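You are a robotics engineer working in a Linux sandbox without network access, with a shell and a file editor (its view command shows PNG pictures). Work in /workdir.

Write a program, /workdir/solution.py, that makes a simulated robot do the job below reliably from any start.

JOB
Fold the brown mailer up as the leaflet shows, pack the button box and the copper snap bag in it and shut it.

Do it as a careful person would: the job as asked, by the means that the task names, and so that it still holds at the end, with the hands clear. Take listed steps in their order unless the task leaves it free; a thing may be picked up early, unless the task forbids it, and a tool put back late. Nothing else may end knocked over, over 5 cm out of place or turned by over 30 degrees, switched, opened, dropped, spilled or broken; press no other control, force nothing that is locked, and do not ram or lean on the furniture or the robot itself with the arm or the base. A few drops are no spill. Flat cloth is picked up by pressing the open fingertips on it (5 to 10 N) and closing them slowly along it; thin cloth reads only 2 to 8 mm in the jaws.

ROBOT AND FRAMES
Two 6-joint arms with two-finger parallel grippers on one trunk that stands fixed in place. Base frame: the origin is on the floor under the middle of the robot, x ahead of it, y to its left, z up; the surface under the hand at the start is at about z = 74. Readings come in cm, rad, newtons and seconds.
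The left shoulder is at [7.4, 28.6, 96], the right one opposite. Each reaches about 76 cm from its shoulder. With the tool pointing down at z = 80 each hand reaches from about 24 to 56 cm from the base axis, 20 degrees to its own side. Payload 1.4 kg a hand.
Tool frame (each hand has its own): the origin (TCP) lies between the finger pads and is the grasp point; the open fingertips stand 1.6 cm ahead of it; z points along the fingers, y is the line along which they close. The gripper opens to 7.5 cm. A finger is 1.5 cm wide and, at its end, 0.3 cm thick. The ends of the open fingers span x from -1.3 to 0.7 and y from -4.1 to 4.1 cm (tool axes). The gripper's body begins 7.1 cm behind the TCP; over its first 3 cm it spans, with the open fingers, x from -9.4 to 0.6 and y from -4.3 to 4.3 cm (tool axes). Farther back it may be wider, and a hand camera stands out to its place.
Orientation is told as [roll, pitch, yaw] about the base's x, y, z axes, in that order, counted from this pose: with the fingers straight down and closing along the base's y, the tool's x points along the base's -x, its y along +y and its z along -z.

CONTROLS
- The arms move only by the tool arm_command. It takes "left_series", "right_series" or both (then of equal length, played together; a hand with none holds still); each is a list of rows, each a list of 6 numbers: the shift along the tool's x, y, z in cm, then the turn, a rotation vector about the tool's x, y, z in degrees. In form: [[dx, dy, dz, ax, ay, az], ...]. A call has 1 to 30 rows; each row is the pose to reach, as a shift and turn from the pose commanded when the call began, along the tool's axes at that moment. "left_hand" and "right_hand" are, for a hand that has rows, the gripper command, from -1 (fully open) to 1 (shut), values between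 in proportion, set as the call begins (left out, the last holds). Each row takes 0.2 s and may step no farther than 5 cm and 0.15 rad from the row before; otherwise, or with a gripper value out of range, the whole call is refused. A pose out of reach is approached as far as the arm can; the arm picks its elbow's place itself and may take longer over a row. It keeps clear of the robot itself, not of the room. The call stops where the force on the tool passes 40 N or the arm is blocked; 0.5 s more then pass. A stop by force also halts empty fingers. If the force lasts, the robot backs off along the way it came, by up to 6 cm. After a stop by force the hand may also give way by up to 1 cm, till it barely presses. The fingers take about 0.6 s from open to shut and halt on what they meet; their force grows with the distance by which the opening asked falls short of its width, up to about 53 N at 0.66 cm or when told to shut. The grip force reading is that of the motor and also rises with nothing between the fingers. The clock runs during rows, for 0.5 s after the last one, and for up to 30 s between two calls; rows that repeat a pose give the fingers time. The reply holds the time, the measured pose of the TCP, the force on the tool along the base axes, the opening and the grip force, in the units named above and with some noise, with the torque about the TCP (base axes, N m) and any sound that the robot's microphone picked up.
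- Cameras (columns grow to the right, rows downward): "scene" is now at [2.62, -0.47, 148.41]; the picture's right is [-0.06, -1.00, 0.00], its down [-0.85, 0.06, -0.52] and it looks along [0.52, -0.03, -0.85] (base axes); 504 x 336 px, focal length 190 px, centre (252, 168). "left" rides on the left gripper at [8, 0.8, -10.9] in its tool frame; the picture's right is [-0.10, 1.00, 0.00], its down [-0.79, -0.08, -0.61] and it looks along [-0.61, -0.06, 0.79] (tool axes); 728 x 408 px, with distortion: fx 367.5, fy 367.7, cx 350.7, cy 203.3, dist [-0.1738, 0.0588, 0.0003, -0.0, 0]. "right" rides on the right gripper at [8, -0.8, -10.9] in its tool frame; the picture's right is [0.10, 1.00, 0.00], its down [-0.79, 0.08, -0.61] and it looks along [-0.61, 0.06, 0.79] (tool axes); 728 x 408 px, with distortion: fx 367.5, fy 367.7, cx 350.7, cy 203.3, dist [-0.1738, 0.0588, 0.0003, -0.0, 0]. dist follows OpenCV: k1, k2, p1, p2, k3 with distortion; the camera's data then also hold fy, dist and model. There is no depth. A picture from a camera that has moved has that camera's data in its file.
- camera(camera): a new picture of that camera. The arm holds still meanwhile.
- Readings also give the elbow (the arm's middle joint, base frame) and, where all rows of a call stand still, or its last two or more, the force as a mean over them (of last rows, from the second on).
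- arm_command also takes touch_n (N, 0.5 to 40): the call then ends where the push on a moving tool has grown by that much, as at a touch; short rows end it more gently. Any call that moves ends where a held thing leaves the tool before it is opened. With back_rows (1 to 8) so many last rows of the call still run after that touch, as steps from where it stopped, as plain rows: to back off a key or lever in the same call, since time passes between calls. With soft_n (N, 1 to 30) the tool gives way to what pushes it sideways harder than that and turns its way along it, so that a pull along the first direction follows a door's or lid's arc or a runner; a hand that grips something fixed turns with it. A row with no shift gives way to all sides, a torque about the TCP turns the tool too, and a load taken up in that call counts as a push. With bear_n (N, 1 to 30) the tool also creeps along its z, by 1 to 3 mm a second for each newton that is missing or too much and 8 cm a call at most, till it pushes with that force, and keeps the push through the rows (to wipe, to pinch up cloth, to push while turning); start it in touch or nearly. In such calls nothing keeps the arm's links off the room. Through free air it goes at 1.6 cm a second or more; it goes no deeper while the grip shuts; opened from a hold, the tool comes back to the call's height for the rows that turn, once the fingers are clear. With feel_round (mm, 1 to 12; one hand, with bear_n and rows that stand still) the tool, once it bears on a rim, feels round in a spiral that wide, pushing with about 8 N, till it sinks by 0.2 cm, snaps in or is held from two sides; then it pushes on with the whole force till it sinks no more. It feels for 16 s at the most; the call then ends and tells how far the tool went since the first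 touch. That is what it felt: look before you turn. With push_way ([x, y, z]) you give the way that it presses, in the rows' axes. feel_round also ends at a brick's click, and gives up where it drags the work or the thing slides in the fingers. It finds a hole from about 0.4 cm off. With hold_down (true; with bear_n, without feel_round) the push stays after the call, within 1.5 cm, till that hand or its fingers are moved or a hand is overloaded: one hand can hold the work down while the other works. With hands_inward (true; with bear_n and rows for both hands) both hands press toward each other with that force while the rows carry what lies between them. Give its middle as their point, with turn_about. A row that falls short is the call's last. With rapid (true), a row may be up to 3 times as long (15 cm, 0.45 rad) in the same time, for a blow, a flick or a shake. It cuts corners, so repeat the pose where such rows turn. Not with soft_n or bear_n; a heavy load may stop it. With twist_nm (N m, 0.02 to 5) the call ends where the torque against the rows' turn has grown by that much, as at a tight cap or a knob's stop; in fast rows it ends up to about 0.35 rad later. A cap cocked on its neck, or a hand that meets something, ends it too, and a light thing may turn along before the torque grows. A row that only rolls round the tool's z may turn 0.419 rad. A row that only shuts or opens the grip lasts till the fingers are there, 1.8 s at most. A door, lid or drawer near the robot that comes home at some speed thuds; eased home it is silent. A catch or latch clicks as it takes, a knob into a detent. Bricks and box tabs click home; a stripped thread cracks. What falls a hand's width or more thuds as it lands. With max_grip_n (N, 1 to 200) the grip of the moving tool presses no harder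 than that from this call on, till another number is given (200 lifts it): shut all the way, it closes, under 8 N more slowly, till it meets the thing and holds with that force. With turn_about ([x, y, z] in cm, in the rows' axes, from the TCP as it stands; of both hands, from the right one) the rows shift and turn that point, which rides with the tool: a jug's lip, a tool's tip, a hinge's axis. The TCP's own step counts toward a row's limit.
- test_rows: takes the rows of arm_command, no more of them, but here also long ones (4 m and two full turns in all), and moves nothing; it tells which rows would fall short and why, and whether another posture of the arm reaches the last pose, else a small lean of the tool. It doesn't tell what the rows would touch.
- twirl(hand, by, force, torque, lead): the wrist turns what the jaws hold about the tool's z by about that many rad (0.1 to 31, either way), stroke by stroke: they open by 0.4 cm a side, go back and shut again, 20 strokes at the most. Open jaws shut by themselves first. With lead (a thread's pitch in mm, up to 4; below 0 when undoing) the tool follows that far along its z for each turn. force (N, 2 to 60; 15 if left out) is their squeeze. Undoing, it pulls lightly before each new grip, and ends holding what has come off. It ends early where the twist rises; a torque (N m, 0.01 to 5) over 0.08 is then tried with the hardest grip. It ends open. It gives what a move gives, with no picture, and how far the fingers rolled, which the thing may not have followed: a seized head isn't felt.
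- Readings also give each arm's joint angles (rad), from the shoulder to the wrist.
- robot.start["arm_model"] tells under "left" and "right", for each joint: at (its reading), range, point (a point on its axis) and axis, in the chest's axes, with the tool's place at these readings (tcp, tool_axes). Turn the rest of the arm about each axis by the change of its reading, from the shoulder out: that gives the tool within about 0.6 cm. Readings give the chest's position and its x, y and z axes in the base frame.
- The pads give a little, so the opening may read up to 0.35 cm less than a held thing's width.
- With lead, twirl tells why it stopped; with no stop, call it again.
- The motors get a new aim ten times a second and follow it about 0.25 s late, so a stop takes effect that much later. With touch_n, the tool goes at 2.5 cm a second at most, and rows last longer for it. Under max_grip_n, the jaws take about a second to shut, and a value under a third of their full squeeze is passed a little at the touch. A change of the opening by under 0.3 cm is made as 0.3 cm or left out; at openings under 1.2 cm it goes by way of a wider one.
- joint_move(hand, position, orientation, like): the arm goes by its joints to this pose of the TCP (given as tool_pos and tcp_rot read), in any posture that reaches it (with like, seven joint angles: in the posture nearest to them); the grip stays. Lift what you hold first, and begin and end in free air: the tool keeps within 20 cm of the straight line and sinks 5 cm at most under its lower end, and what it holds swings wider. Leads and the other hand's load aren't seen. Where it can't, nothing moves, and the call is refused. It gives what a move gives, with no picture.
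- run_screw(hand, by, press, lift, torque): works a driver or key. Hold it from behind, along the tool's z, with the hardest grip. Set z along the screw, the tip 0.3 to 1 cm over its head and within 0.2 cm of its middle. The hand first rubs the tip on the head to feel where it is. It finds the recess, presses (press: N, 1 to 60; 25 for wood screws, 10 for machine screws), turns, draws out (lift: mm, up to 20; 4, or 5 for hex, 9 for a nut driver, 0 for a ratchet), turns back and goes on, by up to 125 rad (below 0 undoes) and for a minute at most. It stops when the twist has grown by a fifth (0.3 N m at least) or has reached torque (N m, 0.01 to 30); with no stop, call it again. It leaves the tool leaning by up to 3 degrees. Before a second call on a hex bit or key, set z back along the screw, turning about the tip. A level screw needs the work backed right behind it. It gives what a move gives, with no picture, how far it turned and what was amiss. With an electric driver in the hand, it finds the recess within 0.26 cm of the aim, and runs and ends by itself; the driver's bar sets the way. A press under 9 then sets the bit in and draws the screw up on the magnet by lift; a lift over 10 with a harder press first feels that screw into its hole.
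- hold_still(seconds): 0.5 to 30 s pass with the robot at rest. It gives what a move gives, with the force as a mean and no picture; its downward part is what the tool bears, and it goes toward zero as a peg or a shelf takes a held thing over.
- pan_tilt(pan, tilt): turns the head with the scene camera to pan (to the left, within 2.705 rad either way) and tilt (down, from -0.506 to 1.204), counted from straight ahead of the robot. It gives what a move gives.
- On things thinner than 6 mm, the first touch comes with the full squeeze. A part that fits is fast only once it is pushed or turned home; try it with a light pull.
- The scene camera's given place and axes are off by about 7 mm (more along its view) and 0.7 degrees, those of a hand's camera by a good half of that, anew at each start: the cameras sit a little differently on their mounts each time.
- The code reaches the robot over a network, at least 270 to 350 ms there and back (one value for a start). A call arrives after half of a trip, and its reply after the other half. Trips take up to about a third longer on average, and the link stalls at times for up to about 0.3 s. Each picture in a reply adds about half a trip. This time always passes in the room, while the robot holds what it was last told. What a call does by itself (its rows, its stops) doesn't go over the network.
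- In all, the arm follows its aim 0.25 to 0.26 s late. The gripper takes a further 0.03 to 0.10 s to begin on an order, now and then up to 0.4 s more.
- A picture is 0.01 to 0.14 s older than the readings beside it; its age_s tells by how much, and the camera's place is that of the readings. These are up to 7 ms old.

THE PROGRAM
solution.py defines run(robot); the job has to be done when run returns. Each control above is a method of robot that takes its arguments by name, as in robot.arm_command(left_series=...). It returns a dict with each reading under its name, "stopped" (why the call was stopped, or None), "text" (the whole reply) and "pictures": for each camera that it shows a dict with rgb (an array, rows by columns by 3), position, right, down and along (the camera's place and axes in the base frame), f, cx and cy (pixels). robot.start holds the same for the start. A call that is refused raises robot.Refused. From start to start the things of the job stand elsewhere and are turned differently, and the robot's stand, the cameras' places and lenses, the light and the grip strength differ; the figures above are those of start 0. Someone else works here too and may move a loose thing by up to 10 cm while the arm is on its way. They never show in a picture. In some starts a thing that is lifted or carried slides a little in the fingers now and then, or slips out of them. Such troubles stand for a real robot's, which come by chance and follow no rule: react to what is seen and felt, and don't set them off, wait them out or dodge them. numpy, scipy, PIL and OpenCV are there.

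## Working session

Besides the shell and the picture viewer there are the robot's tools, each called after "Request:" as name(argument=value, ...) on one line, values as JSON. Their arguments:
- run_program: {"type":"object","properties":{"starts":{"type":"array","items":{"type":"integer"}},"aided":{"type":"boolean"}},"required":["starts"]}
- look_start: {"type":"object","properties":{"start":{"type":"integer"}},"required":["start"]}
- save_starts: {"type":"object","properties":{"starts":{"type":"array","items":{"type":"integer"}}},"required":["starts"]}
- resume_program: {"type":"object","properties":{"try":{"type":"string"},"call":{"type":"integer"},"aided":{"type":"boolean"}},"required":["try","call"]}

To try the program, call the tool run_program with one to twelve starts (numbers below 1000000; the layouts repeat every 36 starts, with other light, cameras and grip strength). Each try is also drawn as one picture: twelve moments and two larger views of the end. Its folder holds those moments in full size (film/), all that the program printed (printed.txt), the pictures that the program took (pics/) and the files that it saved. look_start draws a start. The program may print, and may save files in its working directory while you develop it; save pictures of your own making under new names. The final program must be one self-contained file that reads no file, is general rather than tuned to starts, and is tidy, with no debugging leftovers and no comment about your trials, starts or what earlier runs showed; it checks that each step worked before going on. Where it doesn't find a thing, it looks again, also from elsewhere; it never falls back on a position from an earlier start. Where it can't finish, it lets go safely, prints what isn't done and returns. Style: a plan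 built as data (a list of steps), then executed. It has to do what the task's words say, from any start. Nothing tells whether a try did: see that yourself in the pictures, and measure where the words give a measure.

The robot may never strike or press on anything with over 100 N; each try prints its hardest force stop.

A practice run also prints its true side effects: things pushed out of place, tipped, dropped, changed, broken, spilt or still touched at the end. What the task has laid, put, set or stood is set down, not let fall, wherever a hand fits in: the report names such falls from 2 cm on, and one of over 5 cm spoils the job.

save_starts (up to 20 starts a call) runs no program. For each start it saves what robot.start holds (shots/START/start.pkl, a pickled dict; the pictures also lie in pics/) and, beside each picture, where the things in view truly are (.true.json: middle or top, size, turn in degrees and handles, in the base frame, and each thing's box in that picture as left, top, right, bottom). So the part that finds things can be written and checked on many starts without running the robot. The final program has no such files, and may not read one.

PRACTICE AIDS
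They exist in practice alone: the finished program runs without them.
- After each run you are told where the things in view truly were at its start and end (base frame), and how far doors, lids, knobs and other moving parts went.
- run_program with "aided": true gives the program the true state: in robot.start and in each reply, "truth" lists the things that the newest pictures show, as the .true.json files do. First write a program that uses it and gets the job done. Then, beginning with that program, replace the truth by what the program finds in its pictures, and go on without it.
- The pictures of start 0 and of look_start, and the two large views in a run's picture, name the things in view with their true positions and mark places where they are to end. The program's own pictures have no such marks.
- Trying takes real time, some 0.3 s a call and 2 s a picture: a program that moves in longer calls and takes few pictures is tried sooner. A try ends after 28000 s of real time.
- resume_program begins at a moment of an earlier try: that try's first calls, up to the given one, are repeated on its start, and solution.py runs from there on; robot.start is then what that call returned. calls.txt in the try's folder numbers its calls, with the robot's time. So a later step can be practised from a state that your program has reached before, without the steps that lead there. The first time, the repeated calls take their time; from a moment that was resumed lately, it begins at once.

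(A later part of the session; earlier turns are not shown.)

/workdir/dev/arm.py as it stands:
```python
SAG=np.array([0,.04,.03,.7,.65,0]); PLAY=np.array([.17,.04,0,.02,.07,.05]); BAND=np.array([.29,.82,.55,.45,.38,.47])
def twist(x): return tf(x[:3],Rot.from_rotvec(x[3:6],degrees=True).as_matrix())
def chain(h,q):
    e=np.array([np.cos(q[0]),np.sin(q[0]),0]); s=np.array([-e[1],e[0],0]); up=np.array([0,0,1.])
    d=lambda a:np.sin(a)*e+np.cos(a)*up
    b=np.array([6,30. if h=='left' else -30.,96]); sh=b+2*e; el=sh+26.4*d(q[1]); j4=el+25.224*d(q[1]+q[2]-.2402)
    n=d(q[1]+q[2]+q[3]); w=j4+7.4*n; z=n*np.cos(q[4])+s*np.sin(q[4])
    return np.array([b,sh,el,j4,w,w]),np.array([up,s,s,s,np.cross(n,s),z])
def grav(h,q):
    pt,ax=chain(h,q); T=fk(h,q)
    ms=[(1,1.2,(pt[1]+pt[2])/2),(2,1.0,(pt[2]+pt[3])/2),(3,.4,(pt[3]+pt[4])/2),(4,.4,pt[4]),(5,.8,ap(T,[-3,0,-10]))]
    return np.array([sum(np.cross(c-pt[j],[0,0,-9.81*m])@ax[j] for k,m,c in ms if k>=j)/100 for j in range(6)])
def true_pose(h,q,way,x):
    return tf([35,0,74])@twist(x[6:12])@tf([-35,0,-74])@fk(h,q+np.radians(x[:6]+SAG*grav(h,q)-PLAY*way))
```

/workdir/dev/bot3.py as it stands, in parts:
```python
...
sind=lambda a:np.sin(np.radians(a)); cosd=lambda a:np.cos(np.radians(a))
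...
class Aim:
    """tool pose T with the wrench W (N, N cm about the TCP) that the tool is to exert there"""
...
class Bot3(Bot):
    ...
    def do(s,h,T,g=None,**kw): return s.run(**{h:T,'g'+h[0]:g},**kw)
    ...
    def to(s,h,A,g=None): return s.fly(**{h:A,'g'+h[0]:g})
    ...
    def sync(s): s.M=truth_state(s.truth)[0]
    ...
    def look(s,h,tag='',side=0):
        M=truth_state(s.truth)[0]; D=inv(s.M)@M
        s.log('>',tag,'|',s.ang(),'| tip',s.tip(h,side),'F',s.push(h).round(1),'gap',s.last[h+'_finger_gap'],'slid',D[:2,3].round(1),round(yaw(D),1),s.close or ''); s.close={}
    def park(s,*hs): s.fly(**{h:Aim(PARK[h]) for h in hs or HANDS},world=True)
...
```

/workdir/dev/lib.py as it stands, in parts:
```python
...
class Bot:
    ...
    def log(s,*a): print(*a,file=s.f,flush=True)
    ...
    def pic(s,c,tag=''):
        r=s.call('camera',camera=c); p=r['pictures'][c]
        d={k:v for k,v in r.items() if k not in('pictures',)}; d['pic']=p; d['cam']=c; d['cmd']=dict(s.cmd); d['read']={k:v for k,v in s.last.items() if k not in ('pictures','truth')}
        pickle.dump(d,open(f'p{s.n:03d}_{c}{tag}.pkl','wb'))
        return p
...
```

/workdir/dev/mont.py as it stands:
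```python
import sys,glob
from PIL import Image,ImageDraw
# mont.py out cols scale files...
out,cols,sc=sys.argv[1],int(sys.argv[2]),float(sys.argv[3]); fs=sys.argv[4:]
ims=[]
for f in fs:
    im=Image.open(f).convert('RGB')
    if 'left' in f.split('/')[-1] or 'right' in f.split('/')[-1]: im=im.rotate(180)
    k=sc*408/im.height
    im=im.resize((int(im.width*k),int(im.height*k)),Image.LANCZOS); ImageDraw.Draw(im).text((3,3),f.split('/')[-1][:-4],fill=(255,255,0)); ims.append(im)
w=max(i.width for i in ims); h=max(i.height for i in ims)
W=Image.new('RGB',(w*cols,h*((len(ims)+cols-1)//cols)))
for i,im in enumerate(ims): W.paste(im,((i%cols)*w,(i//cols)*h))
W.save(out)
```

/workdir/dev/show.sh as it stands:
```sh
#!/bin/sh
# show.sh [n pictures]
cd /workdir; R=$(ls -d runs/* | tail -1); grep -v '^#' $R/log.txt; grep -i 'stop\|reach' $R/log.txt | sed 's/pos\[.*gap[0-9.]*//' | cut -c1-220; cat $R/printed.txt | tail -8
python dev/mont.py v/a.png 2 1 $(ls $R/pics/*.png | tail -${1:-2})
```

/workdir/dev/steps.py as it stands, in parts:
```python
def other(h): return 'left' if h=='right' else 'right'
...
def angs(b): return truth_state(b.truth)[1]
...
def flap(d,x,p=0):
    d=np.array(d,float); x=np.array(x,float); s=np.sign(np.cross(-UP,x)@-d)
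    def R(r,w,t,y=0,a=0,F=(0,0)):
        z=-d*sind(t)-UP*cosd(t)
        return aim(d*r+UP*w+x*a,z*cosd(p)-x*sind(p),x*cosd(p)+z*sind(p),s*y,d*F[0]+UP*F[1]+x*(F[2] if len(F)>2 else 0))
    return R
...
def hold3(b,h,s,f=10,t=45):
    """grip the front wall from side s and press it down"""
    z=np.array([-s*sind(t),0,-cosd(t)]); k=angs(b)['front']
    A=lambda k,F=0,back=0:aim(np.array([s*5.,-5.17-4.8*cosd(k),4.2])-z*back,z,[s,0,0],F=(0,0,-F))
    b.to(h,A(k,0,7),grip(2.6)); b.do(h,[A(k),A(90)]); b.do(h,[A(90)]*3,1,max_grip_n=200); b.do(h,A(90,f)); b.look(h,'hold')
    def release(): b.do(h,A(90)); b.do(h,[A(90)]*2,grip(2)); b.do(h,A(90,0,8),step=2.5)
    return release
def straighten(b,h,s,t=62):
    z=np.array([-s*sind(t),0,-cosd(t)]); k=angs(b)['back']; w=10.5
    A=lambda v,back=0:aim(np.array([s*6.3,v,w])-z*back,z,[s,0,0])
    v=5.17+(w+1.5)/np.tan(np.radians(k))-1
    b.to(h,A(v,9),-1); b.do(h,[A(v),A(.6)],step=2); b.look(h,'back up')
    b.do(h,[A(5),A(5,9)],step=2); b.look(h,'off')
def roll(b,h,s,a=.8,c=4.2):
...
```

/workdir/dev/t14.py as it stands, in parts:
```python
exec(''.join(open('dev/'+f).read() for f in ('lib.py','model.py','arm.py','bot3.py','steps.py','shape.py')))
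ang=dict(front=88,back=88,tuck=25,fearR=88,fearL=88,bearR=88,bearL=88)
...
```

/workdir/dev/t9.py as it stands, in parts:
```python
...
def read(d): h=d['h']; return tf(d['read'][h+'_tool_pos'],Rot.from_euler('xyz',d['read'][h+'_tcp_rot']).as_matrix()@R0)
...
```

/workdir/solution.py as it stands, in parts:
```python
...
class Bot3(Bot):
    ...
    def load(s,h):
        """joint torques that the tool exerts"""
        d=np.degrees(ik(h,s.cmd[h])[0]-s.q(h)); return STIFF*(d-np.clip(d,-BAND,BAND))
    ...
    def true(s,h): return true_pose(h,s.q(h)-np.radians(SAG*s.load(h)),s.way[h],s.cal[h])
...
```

```bash
cd /workdir; cat dev/e15.py; ls runs/045_start31 runs/045_start31/pics; grep -v '^#' runs/045_start31/log.txt; echo; for r in 048 050 054; do echo == $r; grep -v '^#' runs/${r}_start31/log.txt | tail -22 | cut -c1-260; done
```

```text
def run(robot):
    b=Bot3(robot,31); b.park()
    L=None; best=-99
    for yw in range(-180,180,15):
        for t in (40,50,60,70):
            for dx in (-8,0,8):
                d=np.array([-dx/30,-1,0.]); R=rotv([1,0,0],-t)@rpy(0,0,yw); al=R@[-.61,-.06,.79]
                if al@unit(d)<.97: continue
                T=tf(np.array([38+dx,14,93])-R@[8,.8,-10.9],R); m=ik('left',T)[1].min()
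                if m>best and T[2,3]>80: best,L=m,T
    b.log('>',best,L[:3,3])
    b.fly(left=Aim(L),right=Aim(tf([38,-14,88],rpy(0,0,0))),gr=grip(3),world=True); b.pic('left')
    b.fly(right=Aim(tf([38,-14,88],rpy(0,0,-80))),world=True); b.pic('left')
    b.fly(right=Aim(tf([38,-14,88],rpy(0,0,90))),world=True); b.pic('left')
runs/045_start31:
calls.txt
film
film.png
log.txt
p024_scene.pkl
p028_scene.pkl
p034_scene.pkl
pics
printed.txt
rec.pk
solution.py

runs/045_start31/pics:
158_scene.json
158_scene.png
185_scene.json
185_scene.png
189_scene.json
189_scene.png
195_scene.json
195_scene.png
> pinched | front=77 back=72 tuck=25 bearR=79 fearR=85 bearL=79 fearL=94 | tip [15.33 -3.57  0.28] F [  1.2   0.4 -17.5] gap 6.25 slid [ 0.1 -0.1] 0.0
   outer [21.58 -3.6   0.05] 14.3
> top | front=77 back=70 lid=-2 tuck=25 topR=5 innerR=32 bearR=87 fearR=85 bearL=79 fearL=94 | tip [15.41 -3.71  0.44] F [  0.5   1.4 -11.5] gap 6.01 slid [ 0.1 -0.1] 0.0
> free | front=77 back=70 lid=-2 tuck=25 innerR=11 bearR=79 fearR=85 bearL=79 fearL=94 | tip [15.22 -3.3   6.95] F [0. 0. 0.] gap 7.5 slid [ 0.2 -0.1] 1.0
> pinched | front=77 back=70 tuck=25 innerR=11 bearR=79 fearR=85 bearL=79 fearL=94 | tip [15.41 -3.74  0.29] F [  2.    0.5 -12.9] gap 5.94 slid [0.  0.1] -0.0
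   outer [21.35 -3.76  0.22] 14.0
> top | front=77 back=70 tuck=25 innerR=44 bearR=85 fearR=85 bearL=79 fearL=94 | tip [15.69 -3.93  0.52] F [  0.1   1.9 -11.3] gap 5.48 slid [0.  0.1] -0.0
> free | front=77 back=70 tuck=25 innerR=19 bearR=79 fearR=85 bearL=79 fearL=94 | tip [15.37 -3.35  6.91] F [-0.2 -0.1  0. ] gap 7.48 slid [0.  0.1] -0.0
> hold | front=77 back=70 tuck=25 innerR=19 bearR=79 fearR=85 bearL=79 fearL=94 | tip [-2.21 -1.14  0.46] F [ -0.2  -0.1 -11.5] gap 0.0 slid [0. 0.] -0.0
> o84 | front=77 back=70 tuck=25 outerR=81 topR=8 innerR=32 bearR=86 fearR=87 bearL=79 fearL=94 | tip [ 7.74 -1.07 11.01] F [-1.7  0.5 -1.1] gap 0.0 slid [0. 0.] -0.0
> back | front=77 back=70 tuck=25 outerR=38 innerR=20 bearR=79 fearR=85 bearL=79 fearL=94 | tip [18.72 -0.95  4.14] F [ 0.  -0.   0.1] gap 0.0 slid [0. 0.] -0.0
> o91 | front=77 back=70 tuck=25 outerR=90 topR=8 innerR=32 bearR=90 fearR=90 bearL=79 fearL=94 | tip [ 6.55 -1.2  10.06] F [-1.3  0.3 -1.1] gap 6.51 slid [0. 0.] -0.0
> level | front=77 back=70 tuck=25 outerR=94 topR=41 innerR=56 bearR=101 fearR=106 bearL=79 fearL=94 | tip [ 4.28 -1.19  6.42] F [-0.1  0.2 -2. ] gap 6.51 slid [0. 0.] -0.0
> 35 down | front=77 back=70 tuck=25 outerR=87 topR=58 innerR=77 bearR=88 fearR=89 bearL=79 fearL=94 | tip [ 4.84 -1.14  3.85] F [ 1.  -0.2 -0.2] gap 6.53 slid [0. 0.] -0.0
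> backed | front=77 back=70 tuck=25 outerR=87 topR=56 innerR=81 bearR=88 fearR=89 bearL=79 fearL=94 | tip [ 4.98 -1.18  3.57] F [ 0.9 -0.2  0.8] gap 5.35 slid [0. 0.] -0.0
> 60 down | front=77 back=70 tuck=25 outerR=89 topR=55 innerR=101 bearR=89 fearR=89 bearL=79 fearL=94 | tip [ 6.08 -1.13  2.54] F [ 1.2  0.2 -0.5] gap 3.78 slid [0. 0.] -0.0
> shut | front=77 back=70 tuck=25 outerR=90 topR=53 innerR=119 bearR=90 fearR=90 bearL=79 fearL=94 | tip [ 7.5  -1.06  2.43] F [ 0.1  0.1 -0. ] gap 1.43 slid [0. 0.] -0.0
[]
> opened | front=77 back=69 tuck=25 outerR=90 topR=40 innerR=115 bearR=89 fearR=89 bearL=79 fearL=94 | tip [ 6.12 -0.96  2.58] F [0.7 0.3 0.1] gap 3.06 slid [0. 0.] -0.0
> end | front=77 back=69 tuck=25 outerR=51 topR=29 innerR=64 bearR=79 fearR=85 bearL=79 fearL=94 | tip [ 38.02 -13.95  21.66] F [-0.1  0.2 -0.7] gap 3.06 slid [0. 0.] -0.0

== 048
> hold | front=77 back=70 tuck=25 innerR=19 bearR=79 fearR=85 bearL=79 fearL=94 | tip [-2.24 -1.11  0.45] F [  0.1   0.1 -11.9] gap 0.0 slid [0. 0.] -0.0
> back up | front=77 back=83 lid=-8 tuck=25 innerR=19 bearR=79 fearR=85 bearL=79 fearL=94 | tip [8.02 6.48 3.67] F [-4.1 -3.6 -2.6] gap 0.0 slid [-0.1  0. ] -0.0
> off | front=77 back=74 tuck=25 innerR=19 bearR=79 fearR=85 bearL=79 fearL=94 | tip [18.9  7.   8.9] F [ 0.6 -0.5  0.5] gap 0.0 slid [-0.1  0. ] -0.0
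> front up | front=93 back=74 tuck=25 innerR=19 bearR=79 fearR=85 bearL=79 fearL=94 | tip [ 6.21 -5.94  5.04] F [-1.5  1.8 -1.5] gap 0.0 slid [-0.1  0. ] 1.0
> off | front=87 back=74 tuck=25 innerR=19 bearR=79 fearR=85 bearL=79 fearL=94 | tip [14.1  -7.93  9.06] F [ 0.1 -0.2  0.1] gap 0.0 slid [-0.1  0. ] 1.0
> call 9
> o91 | front=86 back=74 tuck=25 outerR=89 topR=8 innerR=32 bearR=89 fearR=89 bearL=79 fearL=94 | tip [ 6.28 -1.97 10.73] F [-0.7  0.2 -0.4] gap 0.0 slid [-0.1  0. ] 1.0
> level | front=86 back=74 tuck=25 outerR=90 topR=18 innerR=78 bearR=90 fearR=90 bearL=79 fearL=94 | tip [ 3.91 -1.95  6.69] F [-2.1  1.1 -1.7] gap 0.0 slid [-0.1  0. ] 1.0
> press 8 | front=86 back=74 tuck=25 outerR=90 topR=21 innerR=82 bearR=90 fearR=90 bearL=79 fearL=94 | tip [ 3.77 -2.03  6.22] F [-0.5  0.4 -7.1] gap 0.0 slid [-0.1  0. ] 1.0
> press 15 | front=86 back=74 tuck=25 outerR=90 topR=27 innerR=76 bearR=90 fearR=90 bearL=79 fearL=94 | tip [ 3.63 -2.11  6.27] F [ -0.   -0.1 -13.5] gap 0.0 slid [-0.1  0. ] 1.0
> press 22 | front=86 back=74 tuck=25 outerR=86 topR=70 innerR=42 bearR=88 fearR=89 bearL=79 fearL=94 | tip [ 3.83 -2.21  5.82] F [  0.7  -1.1 -18.1] gap 0.0 slid [-0.1  0. ] 1.0
> press 28 | front=86 back=74 tuck=25 outerR=86 topR=71 innerR=38 bearR=88 fearR=89 bearL=79 fearL=94 | tip [ 3.85 -2.34  5.52] F [  1.2  -1.7 -22.5] gap 0.0 slid [-0.1  0. ] 1.0
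> back | front=86 back=74 tuck=25 outerR=50 topR=41 innerR=43 bearR=79 fearR=85 bearL=79 fearL=94 | tip [15.77 -1.87 14.12] F [ 1.8 -0.5  1.3] gap 0.0 slid [-0.1  0. ] 1.0
> call 21
> o91 | front=86 back=74 tuck=25 outerR=78 topR=52 innerR=58 bearR=99 fearR=88 bearL=79 fearL=94 | tip [ 4.25 -2.01  6.32] F [-0.9  1.  -3.4] gap 6.51 slid [-0.1  0. ] 1.0
> 35 down | front=86 back=79 lid=-3 tuck=25 outerR=89 topR=37 innerR=74 bearR=126 fearR=89 bearL=79 fearL=94 | tip [ 3.42 -1.9   5.35] F [ 1.9  2.1 -4.5] gap 6.53 slid [-0.1  0. ] 1.0
> backed | front=86 back=79 lid=-3 tuck=25 outerR=90 topR=30 innerR=82 bearR=125 fearR=90 bearL=79 fearL=94 | tip [ 3.56 -1.9   5.26] F [ 1.7  2.  -4.2] gap 5.43 slid [-0.1  0. ] 1.0
> 60 down | front=85 back=78 lid=-2 tuck=25 outerR=92 topR=9 innerR=105 bearR=122 fearR=112 bearL=79 fearL=94 | tip [ 4.08 -1.97  5.18] F [  0.5   5.5 -14.4] gap 4.66 slid [-0.1  0. ] 1.0
> shut | front=85 back=78 lid=-2 tuck=25 outerR=92 topR=2 innerR=113 bearR=116 fearR=121 bearL=79 fearL=94 | tip [ 4.83 -2.02  5.24] F [ -0.6   5.3 -11.2] gap 3.94 slid [-0.1  0. ] 1.0
> hard | front=84 back=77 lid=-2 tuck=25 outerR=92 topR=-8 innerR=125 bearR=108 fearR=116 bearL=79 fearL=94 | tip [ 5.29 -2.01  5.19] F [ -0.6   5.3 -11.1] gap 3.45 slid [-0.1  0.1] 1.0
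> opened | front=85 back=77 lid=-2 tuck=25 outerR=92 topR=-3 innerR=123 bearR=104 fearR=112 bearL=79 fearL=94 | tip [ 5.42 -2.01  5.19] F [ -0.6   5.2 -11. ] gap 3.34 slid [-0.1  0.1] 1.0
> end | front=84 back=77 lid=-2 tuck=21 outerR=63 topR=16 innerR=71 bearR=81 fearR=85 bearL=79 fearL=94 | tip [ 37.92 -13.91  21.53] F [-0.1 -0.2  0.2] gap 2.88 slid [0.  0.1] 1.0
== 050
> back up | front=90 back=93 tuck=25 innerR=19 bearR=79 fearR=85 bearL=79 fearL=91 | tip [ 6.26  0.9  10.53] F [-0.2 -0.  -0.1] gap 7.48 slid [-0.  -0.1] -0.0 {'finger/wingR': -3.5, 'finger/lid': -3.5, 'finger/tuck': -0.0}
> off | front=90 back=81 tuck=25 innerR=19 bearR=79 fearR=85 bearL=79 fearL=91 | tip [14.49  4.99 14.5 ] F [-0.1 -0.   0.4] gap 7.48 slid [-0.  -0.1] -0.0 {'finger/lid': -3.8, 'finger/wingR': -3.9}
> call 9
> o91 | front=89 back=78 tuck=25 outerR=90 topR=7 innerR=31 bearR=90 fearR=90 bearL=79 fearL=91 | tip [ 6.41 -1.27 10.5 ] F [-0.9  0.4 -0.4] gap 0.0 slid [-0.1 -0.1] -0.0 
> level | front=89 back=78 tuck=25 outerR=90 topR=19 innerR=75 bearR=90 fearR=90 bearL=79 fearL=91 | tip [ 4.45 -1.24  6.99] F [-2.1  1.2 -1.5] gap 0.0 slid [-0.1 -0.1] -0.0 
> press 15 | front=89 back=78 tuck=25 outerR=91 topR=50 innerR=61 bearR=91 fearR=94 bearL=79 fearL=91 | tip [ 3.79 -1.42  6.27] F [ -3.2  -0.4 -14.3] gap 0.0 slid [-0.1 -0.1] -0.0 
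> press 22 | front=89 back=78 tuck=25 outerR=91 topR=63 innerR=46 bearR=94 fearR=99 bearL=79 fearL=91 | tip [ 3.63 -1.68  5.95] F [ -3.1  -1.2 -19.4] gap 0.0 slid [-0.1 -0.1] -0.0 
> press 27 | front=89 back=79 tuck=25 outerR=91 topR=69 innerR=42 bearR=95 fearR=102 bearL=79 fearL=91 | tip [ 3.58 -1.75  5.73] F [ -2.9  -1.9 -22.6] gap 0.0 slid [-0.1 -0.1] -0.0 
> call 17
> eased | front=90 back=80 tuck=25 outerR=77 topR=56 innerR=58 bearR=86 fearR=88 bearL=79 fearL=91 | tip [ 3.9  -1.36  6.05] F [ 0.2 -0.2 -0. ] gap 0.0 slid [-0.1 -0.1] -0.0 {'hands': np.float64(1.4)}
> wider | front=90 back=80 tuck=25 outerR=72 topR=54 innerR=60 bearR=85 fearR=88 bearL=79 fearL=91 | tip [ 3.64 -1.33  6.35] F [ 0.2  0.3 -0.9] gap 1.3 slid [-0.1 -0.1] -0.0 {'hands': np.float64(1.9)}
> wider | front=90 back=80 tuck=25 outerR=66 topR=54 innerR=59 bearR=83 fearR=87 bearL=79 fearL=91 | tip [ 3.57 -1.28  6.51] F [ 0.2  0.4 -1. ] gap 2.4 slid [-0.1 -0.1] -0.0 
> wider | front=90 back=80 tuck=25 outerR=57 topR=55 innerR=59 bearR=80 fearR=87 bearL=79 fearL=91 | tip [ 3.73 -1.34  6.51] F [ 0.1  0.2 -0.5] gap 3.5 slid [-0.1 -0.1] -0.0 
> wider | front=90 back=80 tuck=25 outerR=47 topR=57 innerR=58 bearR=79 fearR=86 bearL=79 fearL=91 | tip [ 4.03 -1.44  6.35] F [-0.   0.  -0.2] gap 4.6 slid [-0.1 -0.1] -0.0 
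> wider | front=90 back=80 tuck=25 outerR=42 topR=55 innerR=56 bearR=79 fearR=85 bearL=79 fearL=91 | tip [ 4.08 -1.48  6.26] F [-0.   0.  -0.4] gap 5.59 slid [-0.1 -0.1] -0.0 
> 35 down | front=90 back=81 tuck=25 outerR=16 topR=67 innerR=64 bearR=72 fearR=85 bearL=79 fearL=91 | tip [ 6.94 -1.62  3.69] F [-2.2  0.3 -3.2] gap 5.61 slid [-0.1 -0.1] -0.0 
> backed | front=90 back=80 tuck=25 outerR=9 topR=79 innerR=74 bearR=83 fearR=86 bearL=79 fearL=91 | tip [ 7.8  -1.56  2.56] F [-1.7 -0.5 -2.1] gap 4.42 slid [-0.1 -0.1] -0.0 
> 60 down | front=90 back=79 tuck=25 topR=82 innerR=76 bearR=79 fearR=82 bearL=79 fearL=91 | tip [ 8.51 -1.66  2.04] F [-1.6  0.7 -3.4] gap 3.43 slid [-0.1 -0.1] -0.0 
> shut | front=89 back=75 tuck=25 outerR=4 topR=95 innerR=76 bearR=89 fearR=90 bearL=79 fearL=91 | tip [ 8.16 -1.42  2.33] F [0. 0. 0.] gap 0.64 slid [-0.1 -0.1] -0.0 
> hard | front=89 back=73 tuck=25 outerR=6 topR=92 innerR=71 bearR=87 fearR=90 bearL=79 fearL=91 | tip [ 8.28 -1.39  2.32] F [0. 0. 0.] gap 0.22 slid [-0.1 -0.1] -0.0 
> opened | front=89 back=73 tuck=25 topR=80 innerR=74 bearR=79 fearR=85 bearL=79 fearL=91 | tip [ 5.94 -1.55  2.52] F [1.3 0.6 0.4] gap 3.01 slid [-0.1 -0.1] -0.0 
> end | front=87 back=73 tuck=25 outerR=13 topR=50 innerR=42 bearR=79 fearR=85 bearL=79 fearL=91 | tip [ 37.92 -14.17  21.51] F [-0.1 -0.   0. ] gap 3.01 slid [0.  0.1] -0.0 {'finger/front': -1.2}
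== 054
> off | front=90 back=81 tuck=25 innerR=19 bearR=79 fearR=85 bearL=79 fearL=91 | tip [14.44  4.89 14.15] F [ 0.2 -0.3  0.7] gap 7.48 slid [-0.1 -0.1] -0.0 {'finger/lid': -3.8, 'finger/wingR': -3.9}
> call 9
> o84 | front=90 back=78 tuck=25 outerR=81 topR=7 innerR=31 bearR=87 fearR=89 bearL=79 fearL=91 | tip [ 7.88 -0.79 11.15] F [-2.7  1.2 -1.5] gap 0.0 slid [-0.1 -0.1] -0.0 
> back | front=90 back=78 tuck=25 outerR=38 innerR=20 bearR=79 fearR=85 bearL=79 fearL=91 | tip [18.69 -0.75  4.24] F [-0.2  0.5  0.3] gap 0.0 slid [-0.1 -0.1] -0.0 
> 38 down | front=90 back=76 tuck=25 outerR=86 topR=19 innerR=109 bearR=88 fearR=89 bearL=79 fearL=91 | tip [ 4.39 -0.48  4.35] F [ 2.3 -1.6  2.4] gap 5.98 slid [-0.1 -0.1] -0.0 
> backed | front=90 back=76 tuck=25 outerR=88 topR=17 innerR=116 bearR=89 fearR=89 bearL=79 fearL=91 | tip [ 4.69 -0.44  3.95] F [ 1.7 -0.7  1.7] gap 4.82 slid [-0.1 -0.1] -0.0 
> 60 down | front=90 back=76 tuck=25 outerR=90 topR=20 innerR=128 bearR=90 fearR=90 bearL=79 fearL=91 | tip [ 5.82 -0.64  3.2 ] F [ 1.5  0.7 -1.9] gap 3.37 slid [-0.1 -0.1] -0.0 
> near | front=90 back=76 tuck=25 outerR=90 topR=31 innerR=127 bearR=90 fearR=91 bearL=79 fearL=91 | tip [ 6.57 -0.58  2.98] F [-0.2  1.3 -3.1] gap 2.24 slid [-0.1 -0.1] -0.0 
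> call 18
> pitched | front=90 back=77 tuck=25 outerR=90 topR=44 innerR=123 bearR=90 fearR=90 bearL=79 fearL=91 | tip [6.93 1.17 1.87] F [-0.1  2.9 -0.8] gap 1.96 slid [-0.3  0.2] 2.0 
> w 2 | front=90 back=77 tuck=25 outerR=90 topR=45 innerR=123 bearR=90 fearR=90 bearL=79 fearL=91 | tip [6.91 1.49 1.8 ] F [-0.1  2.6 -1.4] gap 1.94 slid [-0.3  0.2] 2.0 {'body/topR': 0.3, 'body/innerR': 0.3}
> w 1.4 | front=89 back=77 tuck=25 outerR=90 topR=45 innerR=123 bearR=90 fearR=90 bearL=79 fearL=91 | tip [6.86 1.84 1.64] F [-0.6  3.6 -3.5] gap 1.96 slid [-0.3  0.2] 2.0 {'body/outerR': 0.6, 'body/topR': 0.1, 'body/innerR': 0.0, 'body/fearR': 0.5}
> w 0.8 | front=89 back=77 tuck=25 outerR=90 topR=45 innerR=122 bearR=90 fearR=90 bearL=79 fearL=91 | tip [6.85 1.83 1.61] F [-1.3  6.2 -5.6] gap 1.98 slid [-0.3  0.2] 2.0 {'finger/front': 0.6, 'body/outerR': -3.6, 'body/topR': -0.7, 'body/innerR': -2.1, 'body
> w 0.2 | front=89 back=77 tuck=25 outerR=90 topR=46 innerR=122 bearR=90 fearR=90 bearL=79 fearL=91 | tip [6.6  2.4  1.73] F [-0.8  5.3 -5.9] gap 1.96 slid [-0.5  0.6] 3.0 {'finger/front': 0.6, 'body/outerR': -3.6, 'body/topR': 0.1, 'body/innerR': -4.3, 'body/
> w -1 | front=89 back=77 tuck=25 outerR=90 topR=46 innerR=122 bearR=90 fearR=90 bearL=79 fearL=91 | tip [6.11 3.42 2.03] F [-1.5  7.  -7.9] gap 1.98 slid [-1.   1.2] 4.0 {'body/front': -1.5, 'body/outerR': -3.6, 'body/topR': -3.5, 'body/innerR': -4.5, 'body/f
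> w -2.5 | front=89 back=78 tuck=25 outerR=90 topR=45 innerR=122 bearR=90 fearR=90 bearL=79 fearL=91 | tip [5.66 4.57 2.38] F [ -2.6   9.3 -11.3] gap 1.98 slid [-1.5  1.9] 5.0 {'finger/front': 0.6, 'body/front': -1.5, 'body/outerR': -3.6, 'body/topR': -3.5, 'b
> w -4 | front=87 back=78 tuck=25 outerR=90 topR=44 innerR=121 bearR=90 fearR=90 bearL=79 fearL=91 | tip [5.18 6.   3.12] F [0. 0. 0.] gap 1.91 slid [-1.9  3. ] 6.0 {'finger/front': 0.6, 'body/front': -1.5, 'body/outerR': -3.6, 'body/topR': -5.7, 'body/innerR'
> shut | front=87 back=78 tuck=25 outerR=90 topR=54 innerR=123 bearR=90 fearR=90 bearL=79 fearL=91 | tip [5.25 6.49 2.64] F [ -3.5  11.9 -16.4] gap 1.12 slid [-2.3  3.5] 6.0 {'finger/back': -0.1, 'body/outerR': -3.9, 'body/topR': -5.3, 'body/innerR': -4.5, 'bo
> hard | front=87 back=78 tuck=25 outerR=90 topR=57 innerR=123 bearR=90 fearR=90 bearL=79 fearL=91 | tip [5.34 6.58 2.74] F [ -3.4  11.4 -16.1] gap 0.97 slid [-2.4  3.6] 6.0 {'finger/front': 0.6, 'body/front': -1.4, 'body/outerR': -3.9, 'body/topR': -0.6, 'bod
> opened | front=86 back=78 tuck=25 outerR=90 topR=43 innerR=115 bearR=89 fearR=89 bearL=79 fearL=91 | tip [3.76 7.08 3.31] F [ -3.   10.7 -16.1] gap 2.51 slid [-2.4  3.8] 7.0 {'finger/front': 0.6, 'body/front': -1.4, 'body/outerR': -3.9, 'body/topR': -3.4, 'b
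> up | front=88 back=78 tuck=25 outerR=90 topR=46 innerR=122 bearR=90 fearR=90 bearL=79 fearL=91 | tip [6.32 2.73 2.61] F [ 1.4 -2.9  3.5] gap 2.49 slid [-0.8  1.7] 3.0 {'body/front': -1.3, 'body/outerR': -3.9, 'body/topR': -5.8, 'body/innerR': -4.3, 'body/fea
> end | front=74 back=75 tuck=25 outerR=51 topR=25 innerR=61 bearR=79 fearR=85 bearL=79 fearL=91 | tip [ 38.12 -13.68  21.32] F [-1.  -0.1  2.6] gap 2.46 slid [1. 4.] 5.0 {'finger/front': -1.1}
```

```bash
cd /workdir; sed -n '/^def roll/,$p' runs/045_start31/solution.py; ls start0/pics shots/31 shots/31/pics; python -c "
import json
d=json.load(open('shots/31/pics/000_scene.true.json'))
for t in d if isinstance(d,list) else d.get('things',d): print(t)
" | cut -c1-400
```

```text
def roll(b,h,s,a=1.,c=4.2):
    R=flap([s,0,0],[0,-1,0],22); n='R' if s>0 else 'L'; k=angs(b)['inner'+n]; e=lambda a:np.array([cosd(a),sind(a)])
    def at(o,f,t,gap=0,M=8,c=c):
        tp=min(90,max(8,f-k-5)); P=np.array([8.83,.15])+6.1*e(o)+.67*e(o+tp)+c*e(o+f)+.25*e(o+f-90)
        d=P-[8.83,.15] if o<90 else c*e(o+f); F=M*np.array([-d[1],d[0]])/(d@d)
        return R(*P,t,gap/2,a,F)
    f0=k+13
    if angs(b)['outer'+n]<35:
        b.to(h,R(25,7,55,0,a),1); b.do(h,[R(23.5,.8,55,0,a),R(20,.8,55,0,a)],step=1.2)
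        b.do(h,[at(o,f0,55,c=4.5) for o in range(0,86,12)]); b.look(h,'o84')
        b.do(h,[at(o,f0,55,M=0) for o in range(72,10,-12)],step=3); b.look(h,'back')
    b.do(h,[at(22,k,50,6.5,0)]*2,grip(6.5),step=2)
    b.do(h,[at(o,f0,45,6.5) for o in (40,55,70,80,91)]); b.look(h,'o91',s)
    b.do(h,[at(91,f,t,6.5) for f,t in ((50,37),(70,27),(90,15))]); b.look(h,'level',s); b.pic('scene')
    b.do(h,[at(91,f,t,6.5) for f,t in ((108,7),(125,0))]); b.look(h,'35 down',s)
    b.do(h,[at(91,125,0,5.2)]*2,grip(5.2),max_grip_n=25); b.look(h,'backed',s)
    b.do(h,[at(91,150,0,3.6)]*2,grip(3.6)); b.look(h,'60 down',s); b.pic('scene')
    G=R(8.5,2.1,0,0,a)
    b.do(h,[G]*6,1); b.look(h,'shut',s); b.log([l for l in b.last['text'].split('\n') if 'sound' in l or 'click' in l])
    b.do(h,[G]*3,grip(3),max_grip_n=200); b.look(h,'opened',s); b.do(h,R(8.5,9,0,0,a+3),step=2.5)
def run(robot):
    b=Bot3(robot,31); b.sync()
    for s,h,n in ((1,'right','R'),):
        for i in range(3):
            k=angs(b)['inner'+n]
            if k<17: lift(b,h,[s,0,0],[0,-1,0],15.6,21.59,k,k+35,3.3,squeeze=12,inset=.35)
        out=hold2(b,other(h),-s)
        roll(b,h,s); b.do(other(h),out,step=2.5); b.park(); b.pic('scene'); b.look(h,'end')
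shots/31:
pics
start.pkl

shots/31/pics:
000_left.json
000_left.png
000_left.true.json
000_right.json
000_right.png
000_right.true.json
000_scene.json
000_scene.png
000_scene.true.json

start0/pics:
000_left.json
000_left.png
000_right.json
000_right.png
000_scene.json
000_scene.png
{'name': 'brown mailer', 'centre': [46.1, 10.5, 74.1], 'size': [17.6, 10.3, 0.3], 'yaw': 17.0, 'tilt': 0, 'foot_top_z': [74.0, 74.3], 'box': [203, 138, 241, 183]}
{'name': 'button box', 'centre': [44.4, -37.6, 74.9], 'size': [7.5, 4.5, 1.8], 'yaw': -140.0, 'tilt': 0, 'foot_top_z': [74.0, 75.8], 'box': [339, 153, 364, 175]}
{'name': 'brown mailer inside', 'top': [46.0, 10.9, 74.3], 'size': [13.2, 7.6], 'yaw': 17.0}
{'name': 'copper snap bag', 'centre': [41.7, 44.8, 74.9], 'size': [5.1, 8.8, 1.7], 'yaw': 41.0, 'tilt': 1, 'foot_top_z': [73.9, 75.8], 'box': [109, 157, 137, 177]}
{'name': 'knurled mast rod', 'centre': [31.5, -51.0, 81.0], 'size': [2.5, 2.5, 11.2], 'yaw': -90.0, 'tilt': 0, 'foot_top_z': [75.4, 86.6], 'box': [394, 182, 421, 200]}
{'name': 'plain mast rod', 'centre': [31.5, -56.5, 81.0], 'size': [1.6, 1.6, 11.2], 'yaw': -90.0, 'tilt': 0, 'foot_top_z': [75.4, 86.6], 'box': [412, 182, 439, 199]}
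{'name': 'teal thread cone', 'centre': [41.5, -49.2, 79.6], 'size': [6.1, 6.1, 11.3], 'yaw': 120.0, 'tilt': 0, 'foot_top_z': [74.0, 85.3], 'box': [375, 152, 398, 180]}
{'name': 'peg block', 'centre': [31.5, -56.0, 75.2], 'size': [15.6, 5.0, 2.5], 'yaw': -90.0, 'tilt': 0, 'foot_top_z': [74.0, 76.5], 'box': [386, 190, 437, 206]}
{'name': 'brown mailer left lid wing', 'centre': [31.8, 23.1, 74.1], 'handles': [[29.5, 23.4, 74.1]], 'moves': 'turns', 'axis': [-0.29, 0.96, 0.0], 'pivot': [34.0, 23.6, 74.1], 'now': 0.0, 'shut_open': [90.0, 0.0], 'box': [168, 185, 194, 204]}
{'name': 'orange thread cone', 'centre': [41.5, -58.5, 79.6], 'size': [6.1, 6.1, 11.3], 'yaw': -20.0, 'tilt': 0, 'foot_top_z': [74.0, 85.3], 'box': [403, 154, 431, 180]}
{'name': 'brown mailer left back ear', 'centre': [33.5, 15.0, 74.1], 'handles': [[32.0, 14.2, 74.1]], 'moves': 'turns', 'axis': [-0.29, 0.96, 0.0], 'pivot': [35.6, 15.9, 74.1], 'now': 0.0, 'shut_open': [90.0, 0.0], 'box': [196, 183, 214, 198]}
{'name': 'black thumb nut', 'centre': [31.5, -61.5, 76.1], 'size': [2.5, 2.5, 1.4], 'yaw': -90.0, 'tilt': 0, 'foot_top_z': [75.4, 76.8], 'box': [426, 192, 435, 200]}
{'name': 'brown mailer lid', 'centre': [41.3, 26.0, 74.1], 'moves': 'turns', 'axis': [0.96, 0.29, 0.0], 'pivot': [42.8, 21.2, 74.1], 'now': -0.0, 'shut_open': [90.0, 0.0], 'box': [161, 150, 194, 193]}
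{'name': 'brown mailer tuck flap', 'centre': [39.1, 33.3, 74.1], 'handles': [[38.5, 35.2, 74.1]], 'moves': 'turns', 'axis': [0.96, 0.29, 0.0], 'pivot': [39.9, 30.8, 74.1], 'now': -0.0, 'shut_open': [90.0, 0.0], 'box': [146, 157, 165, 194]}
{'name': 'purple thread cone', 'centre': [51.0, -49.2, 79.6], 'size': [6.1, 6.1, 11.3], 'yaw': 50.0, 'tilt': 0, 'foot_top_z': [74.0, 85.3], 'box': [369, 129, 395, 157]}
{'name': 'brown mailer back wall', 'centre': [43.7, 18.3, 74.1], 'moves': 'turns', 'axis': [0.96, 0.29, 0.0], 'pivot': [44.6, 15.4, 74.1], 'now': -0.0, 'shut_open': [90.0, 0.0], 'box': [187, 144, 212, 187]}
```

```bash
cd /workdir/dev; python - <<'E'
s=open('steps.py').read(); s=s[:s.index('def roll(')]
s+='''def roll(b,h,s,release,a=2.5,c=3.2):
    R=flap([s,0,0],[0,-1,0],22); n='R' if s>0 else 'L'; k=angs(b)['inner'+n]; e=lambda a:np.array([cosd(a),sind(a)])
    def at(o,f,t,M=8,c=c):
        tp=min(60,max(8,(f-k)*.3)); P=np.array([8.83,.15])+6.1*e(o)+.67*e(o+tp)+c*e(o+f)+.45*e(o+f-90)
        d=P-[8.83,.15] if o<90 else c*e(o+f); F=M*np.array([-d[1],d[0]])/(d@d)
        return R(*P,t,0,a,F)
    f0=k+13
    b.to(h,R(25,7,55,0,a),1); b.do(h,[R(23.5,.8,55,0,a),R(20,.8,55,0,a)],step=1.2)
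    b.do(h,[at(o,f0,55,c=np.interp(o,[24,72],[4.5,c])) for o in range(0,86,12)]+[at(91,f,t) for f,t in ((f0,57),(50,62),(70,68),(88,74))]); b.look(h,'level')
    def G(F,t=78,w=6.5):
        A=R(8.3-c*sind(t),w+.3+.2*c-c*cosd(t),t,0,a); P=np.array([s*8.2,-a,6.5]); f=np.array([-s*F*.2,0,-F]); return Aim(A.T,np.r_[f,np.cross(P-A.T[:3,3],f)])
    for F in (10,17,24): b.do(h,G(F)); b.look(h,f'press {F}')
    b.pic('scene'); release(); b.look(h,'alone'); b.log('> call',b.n)
    g=other(h); Q=flap([-s,0,0],[0,-1,0],28)
    def B(f,F=2,c=4.3):
        P=np.array([8.16,6.25])+c*e(180+f)+.45*e(90+f); return Q(-P[0],P[1],38,0,-1.5,(-F*sind(f),-F*cosd(f)))
    b.to(g,B(-30,0),1); b.do(g,[B(f) for f in range(0,61,15)]); b.look(g,'60')
    b.do(g,[B(75),B(90)]); b.look(g,'90'); b.do(g,B(90,6)); b.look(g,'90+'); b.pic('scene')
    b.do(h,G(30)); b.look(h,'30')
    b.do(g,[B(60,0),B(30,0),B(0,0),B(-40,0)],step=2.5); b.look(g,'off')
    b.do(h,[G(0),G(0,w=9)]); b.look(h,'free')
'''
open('steps.py','w').write(s)
E
cat > e14.py <<'E'
def run(robot):
    b=Bot3(robot,31); b.sync(); s,h,n=1,'right','R'
    rel=hold3(b,other(h),-s); straighten(b,h,s); b.log('> call',b.n)
    roll(b,h,s,rel); b.park(); b.pic('scene'); b.look(h,'end')
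E
sh mk.sh lib.py model.py arm.py shape.py bot3.py steps.py e14.py
```

```text
(no output)
```

Request:
resume_program(try="045_start31", call=133, aided=true)

```text
start 31: the program ran to its end; ended at 420 s after 30 calls; force stops 0; side effects: none; picture: runs/057_start31/film.png
truly, at the start (base frame, cm): brown mailer middle [46.1, 10.5, 74.1], turned 17.0 degrees; button box middle [44.4, -37.6, 74.9], turned -140.0 degrees; brown mailer inside top [46.0, 10.9, 74.3], turned 17.0 degrees; copper snap bag middle [41.7, 44.8, 74.9], turned 41.0 degrees; knurled mast rod middle [31.5, -51.0, 81.0], turned -90.0 degrees; plain mast rod middle [31.5, -56.5, 81.0], turned -90.0 degrees; teal thread cone middle [41.5, -49.2, 79.6], turned 120.0 degrees; peg block middle [31.5, -56.0, 75.2], turned -90.0 degrees; brown mailer left lid wing middle [31.8, 23.1, 74.1], turned to 0.0 degrees (shut 90.0, open 0.0); orange thread cone middle [41.5, -58.5, 79.6], turned -20.0 degrees; brown mailer left back ear middle [33.5, 15.0, 74.1], turned to 0.0 degrees (shut 90.0, open 0.0); black thumb nut middle [31.5, -61.5, 76.1], turned -90.0 degrees; brown mailer lid middle [41.3, 26.0, 74.1], turned to -0.0 degrees (shut 90.0, open 0.0); brown mailer tuck flap middle [39.1, 33.3, 74.1], turned to -0.0 degrees (shut 90.0, open 0.0); purple thread cone middle [51.0, -49.2, 79.6], turned 50.0 degrees; brown mailer back wall middle [43.7, 18.3, 74.1], turned to -0.0 degrees (shut 90.0, open 0.0)
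truly, at the end (base frame, cm): brown mailer middle [41.1, 0.4, 74.1], turned -92.0 degrees; button box middle [44.4, -37.6, 74.9], turned -140.0 degrees; brown mailer inside top [41.5, 0.4, 74.3], turned -92.0 degrees; copper snap bag middle [41.7, 44.8, 74.9], turned 41.0 degrees; knurled mast rod middle [31.5, -51.0, 81.0], turned -90.0 degrees; plain mast rod middle [31.5, -56.5, 81.0], turned -90.0 degrees; teal thread cone middle [41.5, -49.2, 79.6], turned 120.0 degrees; peg block middle [31.5, -56.0, 75.2], turned -90.0 degrees; orange thread cone middle [41.5, -58.5, 79.6], turned -20.0 degrees; black thumb nut middle [31.5, -61.5, 76.1], turned -90.0 degrees; purple thread cone middle [51.0, -49.2, 79.6], turned 50.0 degrees; brown mailer left inner wall middle [41.9, 19.0, 74.2], turned to -0.1 degrees (shut 90.0, open 0.0); brown mailer right wall top middle [40.6, -12.1, 79.3], turned to 45.6 degrees (shut 90.0, open 0.0); brown mailer left wall top middle [41.7, 15.7, 74.2], turned to -0.1 degrees (shut 90.0, open 0.0); brown mailer right inner wall middle [40.7, -9.5, 81.1], turned to 52.3 degrees (shut 90.0, open 0.0); yellow thread cone middle [51.0, -58.5, 79.6], turned -90.0 degrees
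truly, parts that move: brown mailer left lid wing turns from 90 (shut) to 0 (open) degrees: 0 at the start, -0.3 to 0 on the way, -0.3 at the end; brown mailer left back ear turns from 90 (shut) to 0 (open) degrees: 0 at the start, 0 to 78.7 on the way, 78.6 at the end; brown mailer lid turns from 90 (shut) to 0 (open) degrees: -0 at the start, -4.6 to 0.4 on the way, -1.4 at the end; brown mailer tuck flap turns from 90 (shut) to 0 (open) degrees: -0 at the start, -0 to 25.1 on the way, 25.1 at the end; brown mailer back wall turns from 90 (shut) to 0 (open) degrees: -0 at the start, -0 to 92.7 on the way, 80.4 at the end; brown mailer right inner wall turns from 90 (shut) to 0 (open) degrees: 18.6 at the start, 18.6 to 92.4 on the way, 52.3 at the end; brown mailer right wall top turns from 90 (shut) to 0 (open) degrees: -1 at the start, -1 to 78.3 on the way, 45.6 at the end; brown mailer right front ear turns from 90 (shut) to 0 (open) degrees: 85.4 at the start, 85.4 to 90.8 on the way, 85.4 at the end
```

```bash
sh /workdir/dev/show.sh 3 | cut -c1-300
```

```text
> hold | front=90 back=70 tuck=25 innerR=19 bearR=79 fearR=85 bearL=79 fearL=91 | tip [-4.99 -5.37  4.05] F [ -0.4   0.  -10.1] gap 0.26 slid [-0.1 -0.1] -0.0 {'finger/front': -1.9}
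> back up | front=90 back=93 tuck=25 innerR=19 bearR=79 fearR=85 bearL=79 fearL=91 | tip [ 6.29  1.07 10.45] F [-0.2 -0.1 -0.2] gap 7.48 slid [-0.1 -0.1] -0.0 {'finger/wingR': -3.6, 'finger/lid': -3.6, 'finger/tuck': 0.4}
> off | front=90 back=81 tuck=25 innerR=19 bearR=79 fearR=85 bearL=79 fearL=91 | tip [14.45  5.   14.59] F [-0.1 -0.   0.5] gap 7.48 slid [-0.1 -0.1] -0.0 {'finger/lid': -4.0, 'finger/wingR': -5.4}
> call 9
> level | front=90 back=78 tuck=25 outerR=90 topR=19 innerR=73 bearR=90 fearR=90 bearL=79 fearL=91 | tip [ 5.43 -2.62  7.04] F [-0.1  0.1 -0.4] gap 0.0 slid [-0.1 -0.1] -0.0 
> press 10 | front=90 back=78 tuck=25 outerR=90 topR=37 innerR=51 bearR=90 fearR=91 bearL=79 fearL=91 | tip [ 5.09 -2.69  7.19] F [-1.4  0.  -9.2] gap 0.0 slid [-0.1 -0.1] -0.0 {'finger/front': 0.6}
> press 17 | front=90 back=78 tuck=25 outerR=90 topR=46 innerR=45 bearR=91 fearR=91 bearL=79 fearL=91 | tip [ 5.05 -2.9   7.12] F [ -2.9  -0.6 -18.6] gap 0.0 slid [-0.1 -0.1] -0.0 {'finger/front': 0.6}
> press 24 | front=90 back=78 tuck=25 outerR=90 topR=53 innerR=40 bearR=91 fearR=91 bearL=79 fearL=91 | tip [ 4.93 -2.96  6.99] F [ -2.6  -1.7 -25. ] gap 0.0 slid [-0.2 -0.1] -0.0 {'finger/front': 0.6}
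> alone | front=90 back=79 tuck=25 outerR=90 topR=76 innerR=36 bearR=97 fearR=90 bearL=79 fearL=91 | tip [ 4.81 -2.94  6.79] F [ -0.9  -2.3 -23.4] gap 0.0 slid [-0.2 -0.1] -0.0 {'finger/front': -1.5}
> call 19
> 60 | front=90 back=80 tuck=25 outerR=90 topR=77 innerR=75 bearR=95 fearR=91 bearL=79 fearL=91 | tip [5.42 0.73 2.46] F [ 3.4  2.  -2.3] gap 0.0 slid [-0.2 -0.1] -0.0 {'hands': np.float64(1.2)}
> 90 | front=89 back=80 lid=-5 tuck=25 outerR=90 topR=77 innerR=92 bearR=93 fearR=91 bearL=79 fearL=91 | tip [6.61 1.63 1.57] F [ 7.1  2.7 -4.9] gap 0.0 slid [-0.2 -0.1] -0.0 {'hands': np.float64(0.3)}
> 90+ | front=89 back=81 lid=-2 tuck=25 outerR=90 topR=76 innerR=92 bearR=93 fearR=90 bearL=79 fearL=91 | tip [6.67 1.67 1.6 ] F [ 8.5  0.3 -0.8] gap 0.0 slid [-0.1  0. ] -1.0 {'hands': np.float64(0.4)}
> 30 | front=89 back=81 lid=-2 tuck=25 outerR=90 topR=77 innerR=92 bearR=92 fearR=90 bearL=79 fearL=91 | tip [ 4.8  -3.06  6.58] F [ -1.   -3.5 -27.9] gap 0.0 slid [0.  0.2] -3.0 {'finger/front': 0.6, 'hands': np.float64(0.4)}
> off | front=88 back=81 lid=-2 tuck=25 outerR=90 topR=78 innerR=90 bearR=92 fearR=90 bearL=79 fearL=91 | tip [5.29 1.29 9.3 ] F [-0.3 -0.2  0.2] gap 0.0 slid [0.  0.2] -3.0 {'hands': np.float64(0.3)}
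> free | front=87 back=80 tuck=25 outerR=52 topR=46 innerR=52 bearR=79 fearR=85 bearL=79 fearL=91 | tip [ 5.29 -2.74  9.57] F [ 0.1 -0.2 -0.8] gap 0.0 slid [-0.4  0.3] -3.0 
> end | front=87 back=80 tuck=25 outerR=52 topR=46 innerR=52 bearR=79 fearR=85 bearL=79 fearL=91 | tip [ 38.02 -14.09  21.7 ] F [ 0.1 -0.  -0. ] gap 0.0 slid [-0.4  0.3] -3.0 {'body/tuck': -0.1, 'finger/tuck': 0.2}
```

```bash
cd /workdir/dev; python - <<'E'
s=open('steps.py').read(); s=s[:s.index("    b.to(g,B(-30,0),1)")]
s+='''    b.to(g,B(-30,0),1); b.do(g,[B(f) for f in range(0,61,15)]); b.look(g,'60')
    b.do(h,G(8)); b.look(h,'eased')
    b.do(g,[B(75),B(90)]); b.look(g,'90'); b.do(g,B(90,4)); b.look(g,'90+'); b.log('> call',b.n)
    for F in (12,17,24,30): b.do(h,G(F)); b.look(h,f'press {F}')
    b.do(g,[B(60,0),B(30,0),B(0,0),B(-40,0)],step=2.5); b.look(g,'off')
    b.do(h,[G(0),G(0,w=9)]); b.look(h,'free')
'''
open('steps.py','w').write(s)
E
sh mk.sh lib.py model.py arm.py shape.py bot3.py steps.py e14.py
```

```text
(no output)
```

Request:
resume_program(try="045_start31", call=133, aided=true)

```text
start 31: the program ran to its end; ended at 426 s after 33 calls; force stops 0; side effects: none; picture: runs/058_start31/film.png
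truly, at the start (base frame, cm): brown mailer middle [46.1, 10.5, 74.1], turned 17.0 degrees; button box middle [44.4, -37.6, 74.9], turned -140.0 degrees; brown mailer inside top [46.0, 10.9, 74.3], turned 17.0 degrees; copper snap bag middle [41.7, 44.8, 74.9], turned 41.0 degrees; knurled mast rod middle [31.5, -51.0, 81.0], turned -90.0 degrees; plain mast rod middle [31.5, -56.5, 81.0], turned -90.0 degrees; teal thread cone middle [41.5, -49.2, 79.6], turned 120.0 degrees; peg block middle [31.5, -56.0, 75.2], turned -90.0 degrees; brown mailer left lid wing middle [31.8, 23.1, 74.1], turned to 0.0 degrees (shut 90.0, open 0.0); orange thread cone middle [41.5, -58.5, 79.6], turned -20.0 degrees; brown mailer left back ear middle [33.5, 15.0, 74.1], turned to 0.0 degrees (shut 90.0, open 0.0); black thumb nut middle [31.5, -61.5, 76.1], turned -90.0 degrees; brown mailer lid middle [41.3, 26.0, 74.1], turned to -0.0 degrees (shut 90.0, open 0.0); brown mailer tuck flap middle [39.1, 33.3, 74.1], turned to -0.0 degrees (shut 90.0, open 0.0); purple thread cone middle [51.0, -49.2, 79.6], turned 50.0 degrees; brown mailer back wall middle [43.7, 18.3, 74.1], turned to -0.0 degrees (shut 90.0, open 0.0)
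truly, at the end (base frame, cm): brown mailer middle [42.9, -0.9, 74.1], turned -103.0 degrees; button box middle [44.4, -37.6, 74.9], turned -140.0 degrees; brown mailer inside top [43.3, -1.0, 74.3], turned -103.0 degrees; copper snap bag middle [41.7, 44.8, 74.9], turned 41.0 degrees; knurled mast rod middle [31.5, -51.0, 81.0], turned -90.0 degrees; plain mast rod middle [31.5, -56.5, 81.0], turned -90.0 degrees; teal thread cone middle [41.5, -49.2, 79.6], turned 120.0 degrees; peg block middle [31.5, -56.0, 75.2], turned -90.0 degrees; orange thread cone middle [41.5, -58.5, 79.6], turned -20.0 degrees; black thumb nut middle [31.5, -61.5, 76.1], turned -90.0 degrees; purple thread cone middle [51.0, -49.2, 79.6], turned 50.0 degrees; brown mailer right wall top middle [40.1, -13.1, 79.3], turned to 45.6 degrees (shut 90.0, open 0.0); brown mailer right inner wall middle [40.7, -10.6, 81.0], turned to 54.0 degrees (shut 90.0, open 0.0); brown mailer right lid wing middle [48.2, -12.3, 84.9], turned to -0.7 degrees (shut 90.0, open 0.0); yellow thread cone middle [51.0, -58.5, 79.6], turned -90.0 degrees; brown mailer right outer wall middle [40.5, -11.4, 76.6], turned to 51.6 degrees (shut 90.0, open 0.0)
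truly, parts that move: brown mailer left lid wing turns from 90 (shut) to 0 (open) degrees: 0 at the start, -0.3 to 0 on the way, -0.3 at the end; brown mailer left back ear turns from 90 (shut) to 0 (open) degrees: 0 at the start, 0 to 78.7 on the way, 78.6 at the end; brown mailer lid turns from 90 (shut) to 0 (open) degrees: -0 at the start, -1.4 to 0.9 on the way, 0.6 at the end; brown mailer tuck flap turns from 90 (shut) to 0 (open) degrees: -0 at the start, -0 to 25.1 on the way, 25.1 at the end; brown mailer back wall turns from 90 (shut) to 0 (open) degrees: -0 at the start, -0 to 92.7 on the way, 80.6 at the end; brown mailer right inner wall turns from 90 (shut) to 0 (open) degrees: 18.6 at the start, 18.6 to 93.7 on the way, 54 at the end; brown mailer right wall top turns from 90 (shut) to 0 (open) degrees: -1 at the start, -1 to 78.4 on the way, 45.6 at the end; brown mailer right front ear turns from 90 (shut) to 0 (open) degrees: 85.4 at the start, 85.4 to 90.4 on the way, 85.4 at the end
```

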